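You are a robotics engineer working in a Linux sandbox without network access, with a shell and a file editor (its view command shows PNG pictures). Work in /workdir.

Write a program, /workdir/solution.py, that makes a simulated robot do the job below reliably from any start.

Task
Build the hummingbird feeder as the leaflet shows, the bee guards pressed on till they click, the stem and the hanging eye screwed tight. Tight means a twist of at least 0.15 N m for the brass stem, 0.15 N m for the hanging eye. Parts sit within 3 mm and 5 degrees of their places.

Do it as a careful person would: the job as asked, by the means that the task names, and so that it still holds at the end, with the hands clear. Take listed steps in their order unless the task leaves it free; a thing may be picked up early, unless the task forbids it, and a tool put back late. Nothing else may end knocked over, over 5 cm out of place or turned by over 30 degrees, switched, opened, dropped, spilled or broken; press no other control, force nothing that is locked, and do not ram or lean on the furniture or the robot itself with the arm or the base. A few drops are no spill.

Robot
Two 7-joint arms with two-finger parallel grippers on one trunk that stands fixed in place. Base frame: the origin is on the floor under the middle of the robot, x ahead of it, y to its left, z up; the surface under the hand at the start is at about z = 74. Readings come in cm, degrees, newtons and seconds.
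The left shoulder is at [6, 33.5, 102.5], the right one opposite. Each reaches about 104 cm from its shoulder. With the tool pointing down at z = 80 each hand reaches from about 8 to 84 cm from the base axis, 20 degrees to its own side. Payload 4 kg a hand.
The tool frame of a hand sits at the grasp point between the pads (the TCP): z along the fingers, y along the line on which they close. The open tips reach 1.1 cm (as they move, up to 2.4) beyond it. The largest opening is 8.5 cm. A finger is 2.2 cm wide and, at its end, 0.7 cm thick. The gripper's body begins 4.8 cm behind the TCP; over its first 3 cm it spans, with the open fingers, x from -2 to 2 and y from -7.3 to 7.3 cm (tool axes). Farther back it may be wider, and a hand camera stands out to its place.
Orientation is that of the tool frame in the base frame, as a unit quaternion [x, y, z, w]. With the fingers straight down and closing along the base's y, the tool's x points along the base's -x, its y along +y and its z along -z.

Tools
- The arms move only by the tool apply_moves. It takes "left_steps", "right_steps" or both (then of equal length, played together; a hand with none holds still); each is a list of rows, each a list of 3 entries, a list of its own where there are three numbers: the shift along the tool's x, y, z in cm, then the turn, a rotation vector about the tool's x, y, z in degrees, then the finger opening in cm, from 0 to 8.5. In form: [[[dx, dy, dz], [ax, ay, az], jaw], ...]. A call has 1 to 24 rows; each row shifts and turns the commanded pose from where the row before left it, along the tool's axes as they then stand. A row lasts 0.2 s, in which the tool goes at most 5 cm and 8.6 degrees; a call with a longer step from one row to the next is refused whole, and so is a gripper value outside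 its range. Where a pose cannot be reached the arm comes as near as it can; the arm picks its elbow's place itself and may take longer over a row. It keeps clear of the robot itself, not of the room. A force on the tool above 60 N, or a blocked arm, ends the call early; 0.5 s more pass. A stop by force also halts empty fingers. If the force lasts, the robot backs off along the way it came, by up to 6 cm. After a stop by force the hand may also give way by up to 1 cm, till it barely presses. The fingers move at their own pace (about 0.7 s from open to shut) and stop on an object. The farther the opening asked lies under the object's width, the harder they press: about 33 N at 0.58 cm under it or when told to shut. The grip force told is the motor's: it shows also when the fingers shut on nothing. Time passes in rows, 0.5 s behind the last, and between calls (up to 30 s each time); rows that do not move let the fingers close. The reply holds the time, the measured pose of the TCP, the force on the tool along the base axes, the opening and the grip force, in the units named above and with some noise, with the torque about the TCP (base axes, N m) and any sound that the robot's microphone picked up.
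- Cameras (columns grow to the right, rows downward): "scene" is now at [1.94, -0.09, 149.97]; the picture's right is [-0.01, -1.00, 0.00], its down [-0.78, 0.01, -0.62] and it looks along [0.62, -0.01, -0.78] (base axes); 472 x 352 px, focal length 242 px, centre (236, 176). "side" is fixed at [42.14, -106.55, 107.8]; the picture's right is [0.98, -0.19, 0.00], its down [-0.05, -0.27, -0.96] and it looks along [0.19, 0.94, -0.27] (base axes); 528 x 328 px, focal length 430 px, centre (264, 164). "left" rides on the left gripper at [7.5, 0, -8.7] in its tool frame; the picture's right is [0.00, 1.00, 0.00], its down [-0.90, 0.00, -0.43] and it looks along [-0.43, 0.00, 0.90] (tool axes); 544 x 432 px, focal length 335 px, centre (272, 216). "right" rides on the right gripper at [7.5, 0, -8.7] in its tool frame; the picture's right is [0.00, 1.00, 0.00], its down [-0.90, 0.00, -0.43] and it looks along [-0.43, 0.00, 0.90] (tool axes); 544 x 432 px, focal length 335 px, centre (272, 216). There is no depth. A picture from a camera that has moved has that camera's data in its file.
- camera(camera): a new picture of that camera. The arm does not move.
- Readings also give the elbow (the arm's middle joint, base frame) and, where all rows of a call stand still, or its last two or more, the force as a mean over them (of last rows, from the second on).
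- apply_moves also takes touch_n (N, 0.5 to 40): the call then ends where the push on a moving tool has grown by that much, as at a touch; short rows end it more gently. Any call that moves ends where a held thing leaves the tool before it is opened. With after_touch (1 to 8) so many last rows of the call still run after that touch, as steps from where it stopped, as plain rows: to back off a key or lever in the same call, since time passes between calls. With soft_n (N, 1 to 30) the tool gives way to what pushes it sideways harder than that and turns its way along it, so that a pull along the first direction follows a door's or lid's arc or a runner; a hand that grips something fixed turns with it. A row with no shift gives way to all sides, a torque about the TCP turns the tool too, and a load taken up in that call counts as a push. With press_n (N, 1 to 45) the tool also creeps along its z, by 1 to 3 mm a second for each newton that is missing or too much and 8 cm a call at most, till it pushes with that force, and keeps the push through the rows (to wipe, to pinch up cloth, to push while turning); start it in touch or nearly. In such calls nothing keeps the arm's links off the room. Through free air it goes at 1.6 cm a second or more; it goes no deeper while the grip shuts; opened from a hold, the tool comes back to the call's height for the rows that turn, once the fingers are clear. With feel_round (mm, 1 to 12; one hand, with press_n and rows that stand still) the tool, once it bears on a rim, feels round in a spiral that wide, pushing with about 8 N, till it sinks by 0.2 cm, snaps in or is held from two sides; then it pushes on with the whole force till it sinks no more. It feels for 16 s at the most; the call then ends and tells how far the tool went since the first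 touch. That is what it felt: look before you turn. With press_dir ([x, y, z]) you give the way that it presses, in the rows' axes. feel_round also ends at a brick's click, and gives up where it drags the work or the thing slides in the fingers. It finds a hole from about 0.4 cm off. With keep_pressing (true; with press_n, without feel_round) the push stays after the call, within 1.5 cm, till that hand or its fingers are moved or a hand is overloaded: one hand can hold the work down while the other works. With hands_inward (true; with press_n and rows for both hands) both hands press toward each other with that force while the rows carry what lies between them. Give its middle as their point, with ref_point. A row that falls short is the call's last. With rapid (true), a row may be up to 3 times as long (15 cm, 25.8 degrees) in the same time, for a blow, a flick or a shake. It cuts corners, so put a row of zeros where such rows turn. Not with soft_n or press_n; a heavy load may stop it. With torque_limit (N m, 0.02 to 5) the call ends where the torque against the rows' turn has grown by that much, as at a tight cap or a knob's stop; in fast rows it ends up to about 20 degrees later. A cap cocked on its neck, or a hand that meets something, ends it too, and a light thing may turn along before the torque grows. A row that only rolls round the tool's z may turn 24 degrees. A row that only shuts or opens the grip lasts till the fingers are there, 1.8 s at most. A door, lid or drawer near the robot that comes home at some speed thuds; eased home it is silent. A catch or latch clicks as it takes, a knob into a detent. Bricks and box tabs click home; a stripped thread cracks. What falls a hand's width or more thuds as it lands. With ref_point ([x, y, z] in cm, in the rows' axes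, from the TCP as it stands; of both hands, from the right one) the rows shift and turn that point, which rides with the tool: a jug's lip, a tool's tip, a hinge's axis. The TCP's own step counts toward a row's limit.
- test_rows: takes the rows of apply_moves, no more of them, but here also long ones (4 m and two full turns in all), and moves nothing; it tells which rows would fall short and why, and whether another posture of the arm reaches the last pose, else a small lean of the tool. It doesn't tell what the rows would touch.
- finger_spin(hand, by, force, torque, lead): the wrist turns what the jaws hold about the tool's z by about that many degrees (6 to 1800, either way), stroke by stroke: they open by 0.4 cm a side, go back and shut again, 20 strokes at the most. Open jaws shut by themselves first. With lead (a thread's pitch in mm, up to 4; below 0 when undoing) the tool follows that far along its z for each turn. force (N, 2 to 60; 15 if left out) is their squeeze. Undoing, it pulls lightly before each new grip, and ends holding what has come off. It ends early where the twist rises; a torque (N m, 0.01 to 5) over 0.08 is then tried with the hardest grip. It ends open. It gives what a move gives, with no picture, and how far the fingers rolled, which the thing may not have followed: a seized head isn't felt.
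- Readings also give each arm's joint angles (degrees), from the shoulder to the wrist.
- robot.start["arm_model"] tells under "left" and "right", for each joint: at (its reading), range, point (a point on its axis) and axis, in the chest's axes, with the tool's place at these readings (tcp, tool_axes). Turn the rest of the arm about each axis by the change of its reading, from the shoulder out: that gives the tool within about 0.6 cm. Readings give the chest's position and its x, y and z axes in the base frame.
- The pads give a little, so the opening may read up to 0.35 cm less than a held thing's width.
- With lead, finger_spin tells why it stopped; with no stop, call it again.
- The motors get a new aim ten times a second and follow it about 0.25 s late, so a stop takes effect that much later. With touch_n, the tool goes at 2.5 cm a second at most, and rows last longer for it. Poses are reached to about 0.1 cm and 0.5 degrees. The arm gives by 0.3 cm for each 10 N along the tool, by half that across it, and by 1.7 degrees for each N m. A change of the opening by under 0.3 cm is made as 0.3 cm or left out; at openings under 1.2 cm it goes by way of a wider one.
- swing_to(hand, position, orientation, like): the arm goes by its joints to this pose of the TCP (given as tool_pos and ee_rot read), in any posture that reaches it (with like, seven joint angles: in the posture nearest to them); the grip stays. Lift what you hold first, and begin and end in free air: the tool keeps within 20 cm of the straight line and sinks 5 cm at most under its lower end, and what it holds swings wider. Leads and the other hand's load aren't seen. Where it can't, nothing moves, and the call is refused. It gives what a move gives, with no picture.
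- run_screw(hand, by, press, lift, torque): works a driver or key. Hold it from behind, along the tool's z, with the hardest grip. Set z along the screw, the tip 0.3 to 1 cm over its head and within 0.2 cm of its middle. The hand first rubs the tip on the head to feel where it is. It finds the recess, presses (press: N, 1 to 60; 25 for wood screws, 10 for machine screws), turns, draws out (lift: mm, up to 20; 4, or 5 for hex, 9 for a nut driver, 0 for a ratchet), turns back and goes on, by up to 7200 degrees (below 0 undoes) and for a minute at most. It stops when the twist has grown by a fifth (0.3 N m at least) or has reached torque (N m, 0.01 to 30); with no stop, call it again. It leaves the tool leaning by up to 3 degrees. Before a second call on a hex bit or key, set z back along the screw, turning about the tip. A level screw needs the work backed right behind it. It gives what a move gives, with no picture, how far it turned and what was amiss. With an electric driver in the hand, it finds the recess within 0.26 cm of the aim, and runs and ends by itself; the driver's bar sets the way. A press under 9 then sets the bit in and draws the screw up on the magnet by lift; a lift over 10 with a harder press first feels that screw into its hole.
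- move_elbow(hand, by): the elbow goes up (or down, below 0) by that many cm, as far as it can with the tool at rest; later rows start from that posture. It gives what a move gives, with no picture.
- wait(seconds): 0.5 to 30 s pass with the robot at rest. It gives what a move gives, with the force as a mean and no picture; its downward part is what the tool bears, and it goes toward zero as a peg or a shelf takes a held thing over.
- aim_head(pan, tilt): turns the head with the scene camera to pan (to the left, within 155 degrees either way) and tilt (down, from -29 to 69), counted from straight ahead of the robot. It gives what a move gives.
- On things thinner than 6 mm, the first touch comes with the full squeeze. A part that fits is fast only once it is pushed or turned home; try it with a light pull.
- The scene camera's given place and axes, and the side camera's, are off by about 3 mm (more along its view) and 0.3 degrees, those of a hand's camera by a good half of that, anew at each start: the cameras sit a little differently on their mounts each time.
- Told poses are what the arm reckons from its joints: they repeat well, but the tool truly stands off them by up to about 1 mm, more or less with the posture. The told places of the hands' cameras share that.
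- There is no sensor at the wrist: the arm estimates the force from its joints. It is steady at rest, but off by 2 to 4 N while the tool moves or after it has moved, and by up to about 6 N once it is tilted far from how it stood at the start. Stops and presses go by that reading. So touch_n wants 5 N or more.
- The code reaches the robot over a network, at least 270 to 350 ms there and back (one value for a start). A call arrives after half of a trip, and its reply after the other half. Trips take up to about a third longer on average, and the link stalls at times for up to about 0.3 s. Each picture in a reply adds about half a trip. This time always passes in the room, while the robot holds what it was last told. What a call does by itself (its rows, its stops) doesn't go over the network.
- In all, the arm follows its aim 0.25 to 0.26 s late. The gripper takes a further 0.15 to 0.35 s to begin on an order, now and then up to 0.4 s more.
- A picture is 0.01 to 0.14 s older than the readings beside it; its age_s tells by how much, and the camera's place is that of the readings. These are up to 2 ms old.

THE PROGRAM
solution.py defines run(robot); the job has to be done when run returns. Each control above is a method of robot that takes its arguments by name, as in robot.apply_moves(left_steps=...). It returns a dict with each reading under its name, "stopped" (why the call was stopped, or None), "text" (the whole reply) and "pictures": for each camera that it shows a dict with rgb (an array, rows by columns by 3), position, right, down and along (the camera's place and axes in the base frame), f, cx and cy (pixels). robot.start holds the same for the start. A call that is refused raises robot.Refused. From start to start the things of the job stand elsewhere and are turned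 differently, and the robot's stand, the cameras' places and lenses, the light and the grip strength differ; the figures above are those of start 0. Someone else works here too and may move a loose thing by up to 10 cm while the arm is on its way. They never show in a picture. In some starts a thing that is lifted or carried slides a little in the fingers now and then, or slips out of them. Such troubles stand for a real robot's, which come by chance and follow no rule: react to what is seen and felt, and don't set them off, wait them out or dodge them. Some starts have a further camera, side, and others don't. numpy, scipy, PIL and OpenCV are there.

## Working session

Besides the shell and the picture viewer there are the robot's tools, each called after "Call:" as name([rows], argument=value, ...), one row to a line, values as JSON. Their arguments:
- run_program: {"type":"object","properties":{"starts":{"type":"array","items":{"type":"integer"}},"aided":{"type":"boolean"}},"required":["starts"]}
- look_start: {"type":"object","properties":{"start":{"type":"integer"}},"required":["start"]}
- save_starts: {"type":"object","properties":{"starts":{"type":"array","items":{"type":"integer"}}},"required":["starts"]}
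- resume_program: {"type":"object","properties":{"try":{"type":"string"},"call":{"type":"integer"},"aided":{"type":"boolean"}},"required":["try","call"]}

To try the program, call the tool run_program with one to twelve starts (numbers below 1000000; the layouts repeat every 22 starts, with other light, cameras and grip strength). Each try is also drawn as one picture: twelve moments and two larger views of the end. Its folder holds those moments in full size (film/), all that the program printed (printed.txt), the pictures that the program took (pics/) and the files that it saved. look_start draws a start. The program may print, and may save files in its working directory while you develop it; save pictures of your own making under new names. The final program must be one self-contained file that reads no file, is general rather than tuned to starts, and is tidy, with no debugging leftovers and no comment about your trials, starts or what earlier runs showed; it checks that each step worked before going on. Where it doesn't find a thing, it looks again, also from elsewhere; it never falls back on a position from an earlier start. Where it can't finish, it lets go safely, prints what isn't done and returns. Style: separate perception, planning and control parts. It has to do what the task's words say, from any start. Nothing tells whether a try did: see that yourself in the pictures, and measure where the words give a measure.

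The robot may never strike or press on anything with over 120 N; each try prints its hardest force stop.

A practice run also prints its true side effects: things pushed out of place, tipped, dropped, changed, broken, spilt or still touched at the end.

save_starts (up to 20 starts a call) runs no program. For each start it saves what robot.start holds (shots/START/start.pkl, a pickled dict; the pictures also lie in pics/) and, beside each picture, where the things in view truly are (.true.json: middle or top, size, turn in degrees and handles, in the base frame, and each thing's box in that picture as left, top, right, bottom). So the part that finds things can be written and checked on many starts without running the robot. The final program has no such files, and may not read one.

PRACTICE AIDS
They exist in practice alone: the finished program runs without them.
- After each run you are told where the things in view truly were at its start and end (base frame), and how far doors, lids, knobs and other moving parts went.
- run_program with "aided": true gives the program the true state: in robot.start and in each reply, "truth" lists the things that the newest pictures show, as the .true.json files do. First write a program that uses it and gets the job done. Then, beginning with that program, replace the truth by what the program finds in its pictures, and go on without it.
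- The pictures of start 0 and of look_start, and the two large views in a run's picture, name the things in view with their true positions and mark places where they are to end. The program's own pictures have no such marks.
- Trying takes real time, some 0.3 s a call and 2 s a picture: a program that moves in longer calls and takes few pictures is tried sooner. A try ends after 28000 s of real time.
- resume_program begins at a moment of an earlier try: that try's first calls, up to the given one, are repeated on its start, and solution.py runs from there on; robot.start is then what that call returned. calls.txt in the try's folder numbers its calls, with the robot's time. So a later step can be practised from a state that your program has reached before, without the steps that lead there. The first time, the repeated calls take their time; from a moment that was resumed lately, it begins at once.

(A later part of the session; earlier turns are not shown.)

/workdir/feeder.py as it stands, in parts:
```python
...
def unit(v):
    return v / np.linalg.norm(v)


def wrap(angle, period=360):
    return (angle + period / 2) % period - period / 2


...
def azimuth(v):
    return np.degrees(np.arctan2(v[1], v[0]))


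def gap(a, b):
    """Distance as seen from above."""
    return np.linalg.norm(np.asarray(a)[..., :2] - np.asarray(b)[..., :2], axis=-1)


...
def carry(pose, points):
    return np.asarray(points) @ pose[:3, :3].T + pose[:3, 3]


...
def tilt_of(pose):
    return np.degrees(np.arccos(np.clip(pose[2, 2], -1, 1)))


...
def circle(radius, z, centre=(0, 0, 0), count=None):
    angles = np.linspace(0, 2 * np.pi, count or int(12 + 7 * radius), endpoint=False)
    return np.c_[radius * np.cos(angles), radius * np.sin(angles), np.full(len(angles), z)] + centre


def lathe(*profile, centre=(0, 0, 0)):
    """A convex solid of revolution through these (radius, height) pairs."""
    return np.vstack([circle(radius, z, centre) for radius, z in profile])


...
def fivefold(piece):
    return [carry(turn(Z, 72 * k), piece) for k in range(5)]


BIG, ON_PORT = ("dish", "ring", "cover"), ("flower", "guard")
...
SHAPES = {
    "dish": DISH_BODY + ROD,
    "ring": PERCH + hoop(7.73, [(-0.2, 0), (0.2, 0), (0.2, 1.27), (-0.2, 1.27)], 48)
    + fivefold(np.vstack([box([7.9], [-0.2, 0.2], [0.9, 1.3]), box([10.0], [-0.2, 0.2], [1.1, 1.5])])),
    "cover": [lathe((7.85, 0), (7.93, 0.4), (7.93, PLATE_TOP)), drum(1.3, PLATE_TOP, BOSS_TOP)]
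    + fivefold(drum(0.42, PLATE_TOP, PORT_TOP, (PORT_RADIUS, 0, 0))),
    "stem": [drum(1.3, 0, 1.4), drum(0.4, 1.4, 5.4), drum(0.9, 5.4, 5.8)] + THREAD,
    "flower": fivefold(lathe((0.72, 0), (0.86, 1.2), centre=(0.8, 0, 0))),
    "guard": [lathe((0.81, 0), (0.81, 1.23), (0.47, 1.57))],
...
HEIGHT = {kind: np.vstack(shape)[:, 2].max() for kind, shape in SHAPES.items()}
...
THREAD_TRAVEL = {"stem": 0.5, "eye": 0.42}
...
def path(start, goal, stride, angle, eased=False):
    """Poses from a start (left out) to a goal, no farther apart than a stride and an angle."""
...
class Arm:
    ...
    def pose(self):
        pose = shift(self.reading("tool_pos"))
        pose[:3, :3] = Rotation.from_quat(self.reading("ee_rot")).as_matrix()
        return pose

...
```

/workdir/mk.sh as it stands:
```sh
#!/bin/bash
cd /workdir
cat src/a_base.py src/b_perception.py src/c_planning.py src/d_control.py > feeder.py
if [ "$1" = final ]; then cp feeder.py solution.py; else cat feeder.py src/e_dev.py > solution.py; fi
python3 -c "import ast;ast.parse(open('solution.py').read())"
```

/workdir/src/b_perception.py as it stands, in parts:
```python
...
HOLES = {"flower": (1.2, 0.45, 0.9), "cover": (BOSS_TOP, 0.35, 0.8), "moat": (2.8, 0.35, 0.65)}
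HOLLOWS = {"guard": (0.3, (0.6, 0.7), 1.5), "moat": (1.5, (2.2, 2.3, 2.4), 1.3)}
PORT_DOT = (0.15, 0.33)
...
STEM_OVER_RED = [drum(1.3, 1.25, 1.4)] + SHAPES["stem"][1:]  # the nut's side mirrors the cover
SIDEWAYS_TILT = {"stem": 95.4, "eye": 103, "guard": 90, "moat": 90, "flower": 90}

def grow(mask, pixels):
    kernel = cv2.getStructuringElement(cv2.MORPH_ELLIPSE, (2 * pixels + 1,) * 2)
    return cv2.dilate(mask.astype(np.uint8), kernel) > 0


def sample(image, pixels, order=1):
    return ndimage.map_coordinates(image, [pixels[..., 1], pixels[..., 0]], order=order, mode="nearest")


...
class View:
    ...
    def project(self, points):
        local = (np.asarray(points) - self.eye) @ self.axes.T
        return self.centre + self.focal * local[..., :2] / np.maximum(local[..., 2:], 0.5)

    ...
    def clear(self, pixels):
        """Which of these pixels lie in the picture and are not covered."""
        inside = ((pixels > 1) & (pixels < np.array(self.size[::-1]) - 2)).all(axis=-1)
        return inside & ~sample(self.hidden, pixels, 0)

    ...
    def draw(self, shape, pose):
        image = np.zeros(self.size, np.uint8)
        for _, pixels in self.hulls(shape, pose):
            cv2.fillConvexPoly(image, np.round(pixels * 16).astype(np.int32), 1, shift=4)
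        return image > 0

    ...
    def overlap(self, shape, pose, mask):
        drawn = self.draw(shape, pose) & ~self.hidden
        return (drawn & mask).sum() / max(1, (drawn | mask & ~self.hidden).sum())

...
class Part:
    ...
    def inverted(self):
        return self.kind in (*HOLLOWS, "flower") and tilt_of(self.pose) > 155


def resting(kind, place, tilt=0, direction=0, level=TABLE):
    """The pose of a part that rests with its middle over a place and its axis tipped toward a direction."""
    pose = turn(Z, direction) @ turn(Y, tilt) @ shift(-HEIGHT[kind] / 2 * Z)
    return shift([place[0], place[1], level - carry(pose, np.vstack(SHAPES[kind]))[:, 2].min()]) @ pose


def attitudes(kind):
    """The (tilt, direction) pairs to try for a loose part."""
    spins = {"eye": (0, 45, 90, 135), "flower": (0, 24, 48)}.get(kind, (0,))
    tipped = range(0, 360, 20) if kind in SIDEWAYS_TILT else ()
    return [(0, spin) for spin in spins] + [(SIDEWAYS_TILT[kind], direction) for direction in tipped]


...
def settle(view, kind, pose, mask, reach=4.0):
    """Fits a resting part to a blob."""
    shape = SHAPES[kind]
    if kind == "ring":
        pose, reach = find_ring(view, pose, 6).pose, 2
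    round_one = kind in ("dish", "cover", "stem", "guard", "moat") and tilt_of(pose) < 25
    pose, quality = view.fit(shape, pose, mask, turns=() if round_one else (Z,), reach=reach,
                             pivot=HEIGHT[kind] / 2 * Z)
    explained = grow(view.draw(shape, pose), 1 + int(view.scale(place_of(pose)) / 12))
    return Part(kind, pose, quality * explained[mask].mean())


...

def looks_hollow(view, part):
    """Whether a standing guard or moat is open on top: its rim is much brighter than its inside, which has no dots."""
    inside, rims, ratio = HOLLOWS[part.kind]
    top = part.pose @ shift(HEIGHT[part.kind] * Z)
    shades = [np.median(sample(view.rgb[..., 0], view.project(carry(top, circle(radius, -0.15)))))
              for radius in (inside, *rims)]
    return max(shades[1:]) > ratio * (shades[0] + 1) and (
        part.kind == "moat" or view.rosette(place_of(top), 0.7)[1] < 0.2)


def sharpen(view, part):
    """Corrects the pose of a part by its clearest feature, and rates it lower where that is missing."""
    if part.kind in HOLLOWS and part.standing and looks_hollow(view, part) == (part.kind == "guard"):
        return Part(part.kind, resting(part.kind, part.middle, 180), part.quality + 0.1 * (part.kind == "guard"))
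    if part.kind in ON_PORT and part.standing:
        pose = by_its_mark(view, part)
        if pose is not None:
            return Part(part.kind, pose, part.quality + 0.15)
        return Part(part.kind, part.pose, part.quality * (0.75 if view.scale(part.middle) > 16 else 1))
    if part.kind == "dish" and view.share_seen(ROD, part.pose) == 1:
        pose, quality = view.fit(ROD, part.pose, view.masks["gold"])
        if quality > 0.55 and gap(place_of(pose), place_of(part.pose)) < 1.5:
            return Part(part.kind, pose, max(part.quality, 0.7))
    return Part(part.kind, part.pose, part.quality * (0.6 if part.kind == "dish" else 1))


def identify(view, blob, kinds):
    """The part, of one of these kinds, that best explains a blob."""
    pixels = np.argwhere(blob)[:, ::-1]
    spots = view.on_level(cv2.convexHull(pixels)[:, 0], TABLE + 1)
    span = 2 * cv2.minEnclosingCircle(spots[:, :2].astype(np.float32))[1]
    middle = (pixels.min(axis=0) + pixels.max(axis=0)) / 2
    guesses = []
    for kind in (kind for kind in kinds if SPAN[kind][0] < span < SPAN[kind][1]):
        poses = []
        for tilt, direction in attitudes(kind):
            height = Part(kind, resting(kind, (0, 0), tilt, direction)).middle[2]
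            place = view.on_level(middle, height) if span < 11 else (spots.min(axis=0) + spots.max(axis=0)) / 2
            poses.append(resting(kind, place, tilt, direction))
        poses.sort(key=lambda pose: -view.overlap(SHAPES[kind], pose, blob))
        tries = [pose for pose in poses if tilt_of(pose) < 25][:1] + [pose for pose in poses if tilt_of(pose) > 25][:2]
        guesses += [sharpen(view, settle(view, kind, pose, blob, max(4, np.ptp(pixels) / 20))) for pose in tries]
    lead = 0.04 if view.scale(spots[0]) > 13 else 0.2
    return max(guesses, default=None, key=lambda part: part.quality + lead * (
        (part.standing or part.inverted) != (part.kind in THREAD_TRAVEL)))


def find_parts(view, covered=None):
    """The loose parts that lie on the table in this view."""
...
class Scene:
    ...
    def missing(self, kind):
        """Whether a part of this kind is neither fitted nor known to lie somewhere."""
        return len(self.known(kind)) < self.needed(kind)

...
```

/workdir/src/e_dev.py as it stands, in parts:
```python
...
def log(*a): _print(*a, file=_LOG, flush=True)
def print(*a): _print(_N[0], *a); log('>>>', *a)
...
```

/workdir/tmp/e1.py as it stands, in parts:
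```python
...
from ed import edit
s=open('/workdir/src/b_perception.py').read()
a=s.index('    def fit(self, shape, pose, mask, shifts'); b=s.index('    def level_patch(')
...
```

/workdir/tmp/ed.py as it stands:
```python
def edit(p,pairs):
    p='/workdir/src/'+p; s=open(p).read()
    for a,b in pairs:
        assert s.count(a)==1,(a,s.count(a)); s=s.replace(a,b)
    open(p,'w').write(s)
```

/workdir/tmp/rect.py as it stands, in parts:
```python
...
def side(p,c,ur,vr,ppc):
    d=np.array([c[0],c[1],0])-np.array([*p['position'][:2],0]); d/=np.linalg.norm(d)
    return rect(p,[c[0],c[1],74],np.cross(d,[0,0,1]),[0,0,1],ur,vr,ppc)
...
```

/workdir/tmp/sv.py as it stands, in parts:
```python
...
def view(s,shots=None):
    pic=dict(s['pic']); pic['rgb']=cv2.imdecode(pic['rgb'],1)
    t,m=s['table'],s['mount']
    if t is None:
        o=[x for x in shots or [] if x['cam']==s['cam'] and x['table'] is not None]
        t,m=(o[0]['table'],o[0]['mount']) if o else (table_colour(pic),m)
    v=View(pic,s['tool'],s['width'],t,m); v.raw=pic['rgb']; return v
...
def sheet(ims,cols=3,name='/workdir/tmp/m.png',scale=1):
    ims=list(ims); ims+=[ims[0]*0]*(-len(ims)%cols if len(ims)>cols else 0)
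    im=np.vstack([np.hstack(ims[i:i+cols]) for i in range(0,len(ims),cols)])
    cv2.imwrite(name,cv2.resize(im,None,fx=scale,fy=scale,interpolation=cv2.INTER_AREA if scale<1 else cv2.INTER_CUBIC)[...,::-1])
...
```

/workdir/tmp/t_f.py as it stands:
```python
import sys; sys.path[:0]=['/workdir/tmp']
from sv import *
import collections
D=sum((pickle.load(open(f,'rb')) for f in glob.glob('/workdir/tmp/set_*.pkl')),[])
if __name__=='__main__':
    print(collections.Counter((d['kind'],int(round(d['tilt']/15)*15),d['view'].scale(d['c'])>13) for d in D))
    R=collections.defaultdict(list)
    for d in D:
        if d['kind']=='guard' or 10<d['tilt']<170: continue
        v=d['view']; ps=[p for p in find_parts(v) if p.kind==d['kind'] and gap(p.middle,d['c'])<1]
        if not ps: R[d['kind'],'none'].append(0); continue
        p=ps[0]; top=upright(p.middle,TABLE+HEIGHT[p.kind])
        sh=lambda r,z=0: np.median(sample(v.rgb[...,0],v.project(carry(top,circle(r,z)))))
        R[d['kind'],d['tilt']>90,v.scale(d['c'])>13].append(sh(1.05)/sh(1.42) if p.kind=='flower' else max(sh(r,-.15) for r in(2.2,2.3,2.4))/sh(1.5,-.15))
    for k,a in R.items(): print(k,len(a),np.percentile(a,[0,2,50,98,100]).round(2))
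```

```bash
cd /workdir; cp -r src tmp/src_ctx7; cat > tmp/e4.py <<'E'
import sys; sys.path[:0]=['/workdir/tmp']
from ed import edit
edit('a_base.py',[
('''    "flower": fivefold(lathe((0.72, 0), (0.86, 1.2), centre=(0.8, 0, 0))),''',
 '''    "flower": fivefold(np.vstack([circle(1.27, 0), circle(0.86, 1.2, (0.8, 0, 0))])),'''),
])
s=open('/workdir/src/b_perception.py').read()
old=s[s.index('def looks_hollow'):s.index('    if part.kind in ON_PORT and part.standing:\n        pose = by_its_mark')]
edit('b_perception.py',[
('''HOLLOWS = {"guard": (0.3, (0.6, 0.7), 1.5), "moat": (1.5, (2.2, 2.3, 2.4), 1.3)}''',
 '''BRIGHT_RINGS = {"flower": (1.42, (1.05,), 1.22), "moat": (1.5, (2.2, 2.3, 2.4), 1.35)}'''),
('''SIDEWAYS_TILT = {"stem": 95.4, "eye": 103, "guard": 90, "moat": 90, "flower": 90}''',
 '''SIDEWAYS_TILT = {"stem": 95.4, "eye": 103, "guard": 90, "moat": 86.4, "flower": 79}'''),
('''self.kind in (*HOLLOWS, "flower") and''','''self.kind in (*ON_PORT, "moat") and'''),
(old,'''def has_bright_ring(view, part):
    """Whether a ring on top of a part is much brighter than what lies next to it: a moat's rim or a flower's foot."""
    beside, rings, ratio = BRIGHT_RINGS[part.kind]
    circles = [carry(part.pose, circle(radius, HEIGHT[part.kind] - 0.1)) for radius in (beside, *rings)]
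    shades = [np.median(sample(view.rgb[..., 0], view.project(points))) for points in circles]
    return max(shades[1:]) > ratio * (shades[0] + 1)


def marks_agree(view, part):
    """How well the dark places on a guard agree with its dots or its bore, from about -1 to 1."""
    scale, body = view.scale(part.middle), ~grow(~view.draw(part.shape, part.pose), 1)
    shade = (view.rgb[..., 0] + 10) * body
    filled = cv2.morphologyEx(shade, cv2.MORPH_CLOSE, cv2.getStructuringElement(cv2.MORPH_ELLIPSE, (int(scale) | 1,) * 2))
    dark = body * np.maximum(0.85 - shade / np.maximum(filled, 1), 0)
    dotted = part.pose[:3, 2] @ (view.eye - part.middle) > 0
    due = body * view.draw([circle(0.44, HEIGHT["guard"] * dotted)], part.pose) * (0.1 if dotted else 0.4)
    dark, due = (cv2.GaussianBlur(image.astype(np.float32), (0, 0), 0.14 * scale) for image in (dark, due))
    slack = (0.035 * scale) ** 2
    return 2 * (2 * (dark * due).sum() + slack) / ((dark ** 2).sum() + (due ** 2).sum() + slack) - 1


def sharpen(view, part):
    """Corrects the pose of a part by its clearest feature, and rates it lower where that is missing."""
    if part.kind in BRIGHT_RINGS and part.standing and has_bright_ring(view, part) == (part.kind == "flower"):
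        return Part(part.kind, resting(part.kind, part.middle, 180, azimuth(part.pose[:3, 0]) + 180), part.quality + 0.1)
    if part.kind == "guard" and view.scale(part.middle) > 12:
        part = Part(part.kind, part.pose, part.quality + 0.12 * marks_agree(view, part))
'''),
('''    return [(0, spin) for spin in spins] + [(SIDEWAYS_TILT[kind], direction) for direction in tipped]''',
 '''    return ([(0, spin) for spin in spins] + [(180, 0)] * (kind == "guard")
            + [(SIDEWAYS_TILT[kind], direction) for direction in tipped])'''),
('''    round_one = kind in ("dish", "cover", "stem", "guard", "moat") and tilt_of(pose) < 25''',
 '''    round_one = kind in ("dish", "cover", "stem", "guard", "moat") and abs(pose[2, 2]) > 0.9'''),
('''        poses.sort(key=lambda pose: -view.overlap(SHAPES[kind], pose, blob))
        tries = [pose for pose in poses if tilt_of(pose) < 25][:1] + [pose for pose in poses if tilt_of(pose) > 25][:2]
''','''        poses.sort(key=lambda pose: -view.overlap(SHAPES[kind], pose, blob))
        lying = [pose for pose in poses if 25 < tilt_of(pose) < 155]
        reversed_ = [pose for pose in lying if pose[:3, 2] @ lying[0][:3, 2] < -0.5]
        tries = [pose for pose in poses if tilt_of(pose) < 25][:1] + lying[:2] + reversed_[:2]
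        tries += [pose for pose in poses if tilt_of(pose) > 155]
'''),
('''    return max(guesses, default=None, key=lambda part: part.quality + lead * (
        (part.standing or part.inverted) != (part.kind in THREAD_TRAVEL)))''',
 '''    return max(guesses, default=None, key=lambda part: part.quality + lead * (
        (part.standing or part.inverted and part.kind != "guard") != (part.kind in THREAD_TRAVEL)))'''),
])
E
python3 tmp/e4.py; ./mk.sh; cat > tmp/t_g2.py <<'E'
from t_f import *
import feeder as F
s0=F.sharpen; log=[]
def sh(view,part):
    r=s0(view,part)
    if part.kind=='guard': log.append(f"t{tilt_of(part.pose):.0f}a{azimuth(part.pose[:3,2]):.0f} {part.quality:.2f}{marks_agree(view,part):+.2f}>{r.quality:.2f}")
    return r
F.sharpen=sh
C=collections.Counter(); E=[]
for n,d in enumerate(D):
    if d['kind']!='guard': continue
    v=d['view']; close=v.scale(d['c'])>12
    if not close and d['tilt']<5 and n%4: continue
    log.clear(); ps=[p for p in find_parts(v) if p.kind=='guard' and gap(p.middle,d['c'])<1.2]
    cls=0 if d['tilt']<20 else 180 if d['tilt']>155 else 90
    if not ps: C[close,cls,'none']+=1; continue
    p=ps[0]; got=0 if p.standing else 180 if p.inverted else 90
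    err=abs(wrap(azimuth(p.pose[:3,2])-d['yaw']-90)) if cls==90==got else 0
    ok=got==cls and err<25; C[close,cls,ok]+=1
    if close and cls==90 and ok: E.append(err)
    if not ok and close: print(n,d['run'],d['i'],'tilt',d['tilt'],'az',wrap(d['yaw']+90),'sc',round(v.scale(d['c']),1),'|',' | '.join(log))
print(C, np.percentile(E,[50,90,100]))
E
cd tmp; python3 t_g2.py
```

```text
24 027_start13 85 tilt 134 az -65.0 sc 14.9 | t0a0 0.81-0.51>0.75 | t90a-144 0.75-0.36>0.71 | t90a-51 0.82-0.57>0.75 | t90a40 0.76+0.80>0.86 | t90a40 0.77+0.80>0.86 | t180a0 0.81-0.95>0.69
30 027_start13 96 tilt 90 az -149.0 sc 17.2 | t0a0 0.73-0.53>0.50 | t90a-153 0.84-0.31>0.80 | t90a-153 0.83-0.31>0.80 | t90a29 0.78+0.93>0.89 | t90a28 0.77+0.90>0.88 | t180a0 0.77-0.95>0.66
34 027_start13 104 tilt 90 az -134.0 sc 17.1 | t0a0 0.70-0.54>0.48 | t90a43 0.78+0.91>0.89 | t90a51 0.79+0.95>0.90 | t90a-136 0.85-0.60>0.78 | t90a-136 0.85-0.66>0.77 | t180a0 0.76-0.96>0.65
40 027_start13 110 tilt 90 az -109.0 sc 17.1 | t0a0 0.65-0.38>0.45 | t90a80 0.80+0.65>0.88 | t90a75 0.81+0.71>0.90 | t90a-103 0.85-0.53>0.78 | t90a-107 0.84-0.52>0.77 | t180a0 0.70-0.91>0.59
48 027_start13 139 tilt 90 az -92.0 sc 17.1 | t0a0 0.68-0.39>0.48 | t90a78 0.81+0.92>0.92 | t90a-104 0.75-0.16>0.73 | t90a-104 0.75-0.16>0.73 | t90a-85 0.76+0.94>0.88 | t180a0 0.72-0.92>0.61
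51 027_start13 142 tilt 90 az -83.0 sc 14.7 | t0a0 0.79-0.73>0.70 | t90a94 0.84+0.96>0.95 | t90a93 0.84+0.95>0.95 | t90a-86 0.84-0.33>0.81 | t90a-87 0.84-0.29>0.81 | t180a0 0.87-0.96>0.75
101 027_start14 243 tilt 90 az -38.0 sc 16.6 | t0a0 0.66-0.56>0.45 | t90a-31 0.86-0.81>0.76 | t90a145 0.87+0.52>0.94 | t90a145 0.87+0.52>0.94 | t90a145 0.88+0.53>0.94 | t180a0 0.69-0.96>0.58
103 027_start14 246 tilt 90 az -76.0 sc 14.5 | t0a0 0.87-0.50>0.80 | t90a104 0.90+0.27>0.93 | t90a104 0.90+0.27>0.93 | t90a-77 0.90-0.75>0.81 | t90a-76 0.90-0.75>0.81 | t180a0 0.90-0.96>0.78
105 027_start14 251 tilt 90 az -69.0 sc 16.7 | t0a0 0.68-0.57>0.46 | t90a107 0.88+0.98>1.00 | t90a107 0.89+0.97>1.00 | t90a-71 0.81+0.58>0.88 | t90a-65 0.79+0.89>0.90 | t180a0 0.73-0.97>0.62
231 026_start2 92 tilt 90 az 141.0 sc 16.7 | t0a0 0.63-0.36>0.44 | t90a-43 0.84+0.68>0.93 | t90a137 0.79-0.63>0.71 | t90a137 0.79-0.63>0.71 | t90a137 0.79-0.63>0.71 | t180a0 0.69-0.90>0.58
233 026_start2 95 tilt 90 az 116.0 sc 14.6 | t0a0 0.81-0.75>0.72 | t90a-64 0.83+0.98>0.95 | t90a-65 0.84+0.97>0.95 | t90a116 0.85-0.21>0.82 | t90a115 0.84-0.22>0.81 | t180a0 0.86-0.96>0.74
235 026_start2 98 tilt 90 az 115.0 sc 16.9 | t0a0 0.70-0.51>0.48 | t90a-64 0.91+0.80>1.01 | t90a115 0.84-0.76>0.75 | t90a115 0.84-0.76>0.75 | t90a116 0.84-0.80>0.74 | t180a0 0.78-0.94>0.67
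331 027_start17 120 tilt 90 az 95.0 sc 16.9 | t0a0 0.69-0.56>0.47 | t90a-88 0.81+0.79>0.91 | t90a-90 0.82+0.76>0.91 | t90a94 0.89-0.23>0.87 | t90a92 0.90-0.30>0.86 | t180a0 0.72-0.97>0.60
333 027_start17 125 tilt 90 az -90.0 sc 14.4 | t0a0 0.86-0.58>0.79 | t90a90 0.90+0.60>0.98 | t90a90 0.90+0.60>0.98 | t90a-90 0.91-0.64>0.83 | t90a-90 0.91-0.64>0.83 | t180a0 0.89-0.96>0.78
Counter({(np.True_, 0, True): 107, (np.False_, 0, True): 29, (np.False_, 90, False): 19, (np.True_, 90, np.False_): 14, (np.True_, 90, np.True_): 14, (np.False_, 0, 'none'): 14, (np.True_, 90, 'none'): 13, (np.True_, 180, True): 3, (np.True_, 180, 'none'): 3, (np.False_, 180, 'none'): 3, (np.False_, 90, 'none'): 1, (np.False_, 90, np.True_): 1, (np.True_, 0, 'none'): 1}) [0.94 3.13 7.21]
```

```bash
cd /workdir/tmp; cat > t_g3.py <<'E'
from t_f import *
ims=[]
for n,d in enumerate(D):
    v=d['view']
    if d['kind']!='guard' or d['tilt']<20 or v.scale(d['c'])<12: continue
    ps=[p for p in find_parts(v) if p.kind=='guard' and gap(p.middle,d['c'])<1.2]
    q=v.project(d['c']).astype(int); r=24; k=3
    im=np.pad(v.rgb.astype(np.uint8),((r,r),(r,r),(0,0)))[q[1]:q[1]+2*r,q[0]:q[0]+2*r]; im=cv2.resize(im,None,fx=k,fy=k,interpolation=cv2.INTER_CUBIC)
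    for p in ps:
        a,b=((v.project(carry(p.pose,z*Z))-q+r+0.5)*k for z in (0,1.57)); cv2.arrowedLine(im,tuple(a.astype(int).tolist()),tuple(b.astype(int).tolist()),(0,0,255),1,tipLength=0.2)
        cv2.putText(im,f'{tilt_of(p.pose):.0f}',(100,12),0,0.45,(0,0,255),1)
    cv2.putText(im,f"{n} t{d['tilt']}",(2,12),0,0.45,(255,0,0),1); ims.append(im)
sheet(ims,10)
E
python3 t_g3.py
```

```text
(no output)
```

View /workdir/tmp/m.png

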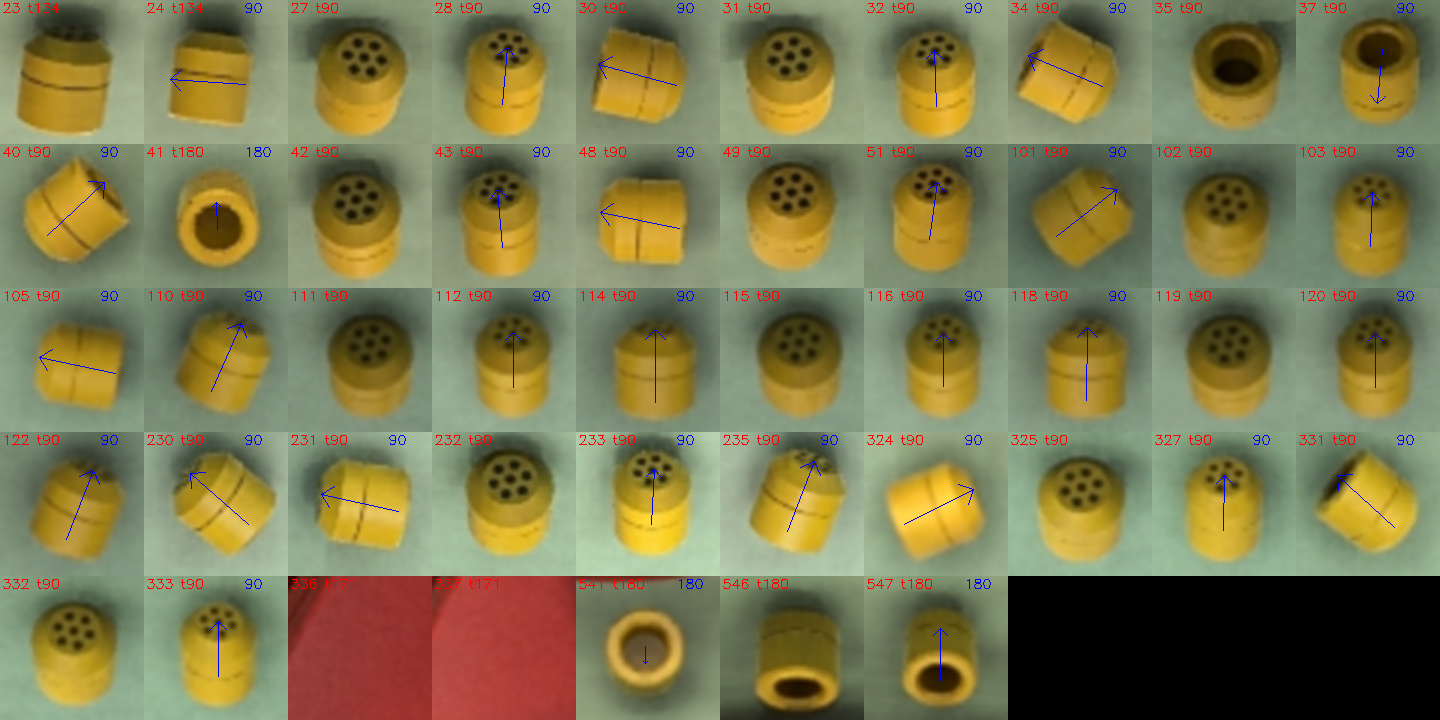

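```bash
cd /workdir; cat > tmp/e5.py <<'E'
import sys; sys.path[:0]=['/workdir/tmp']
from ed import edit
s=open('/workdir/src/b_perception.py').read()
old=s[s.index('def marks_agree'):s.index('def sharpen')]
edit('b_perception.py',[(old,'''def marks_agree(view, part):
    """How well the dark places on a guard agree with its dots or its bore, from -1 to 1; 0 from the side."""
    scale, body = view.scale(part.middle), ~grow(~view.draw(part.shape, part.pose), 1)
    shade = (view.rgb[..., 0] + 10) * body
    disc = cv2.getStructuringElement(cv2.MORPH_ELLIPSE, (int(scale) | 1,) * 2)
    dark = body * np.maximum(0.85 - shade / np.maximum(cv2.morphologyEx(shade, cv2.MORPH_CLOSE, disc), 1), 0)
    facing = part.pose[:3, 2] @ unit(view.eye - part.middle)
    end, depth = (HEIGHT["guard"], 0.1) if facing > 0 else (0, 0.4)
    due = depth * body * view.draw([circle(0.44, end)], part.pose)
    dark, due = (cv2.GaussianBlur(image.astype(np.float32), (0, 0), 0.14 * scale) for image in (dark, due))
    agreement = 4 * (dark * due).sum() / ((dark ** 2).sum() + (due ** 2).sum() + 1e-6) - 1
    return agreement * np.clip(4 * abs(facing) - 1.6, 0, 1)


''')])
E
python3 tmp/e5.py; ./mk.sh; cd tmp; python3 t_g3.py; python3 t_g2.py | tail -1
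```

```text
Counter({(np.True_, 0, True): 107, (np.False_, 0, True): 29, (np.False_, 90, False): 19, (np.True_, 90, np.True_): 18, (np.False_, 0, 'none'): 14, (np.True_, 90, 'none'): 13, (np.True_, 90, np.False_): 10, (np.True_, 180, True): 3, (np.True_, 180, 'none'): 3, (np.False_, 180, 'none'): 3, (np.False_, 90, 'none'): 1, (np.False_, 90, np.True_): 1, (np.True_, 0, 'none'): 1}) [1.7  4.58 7.21]
```

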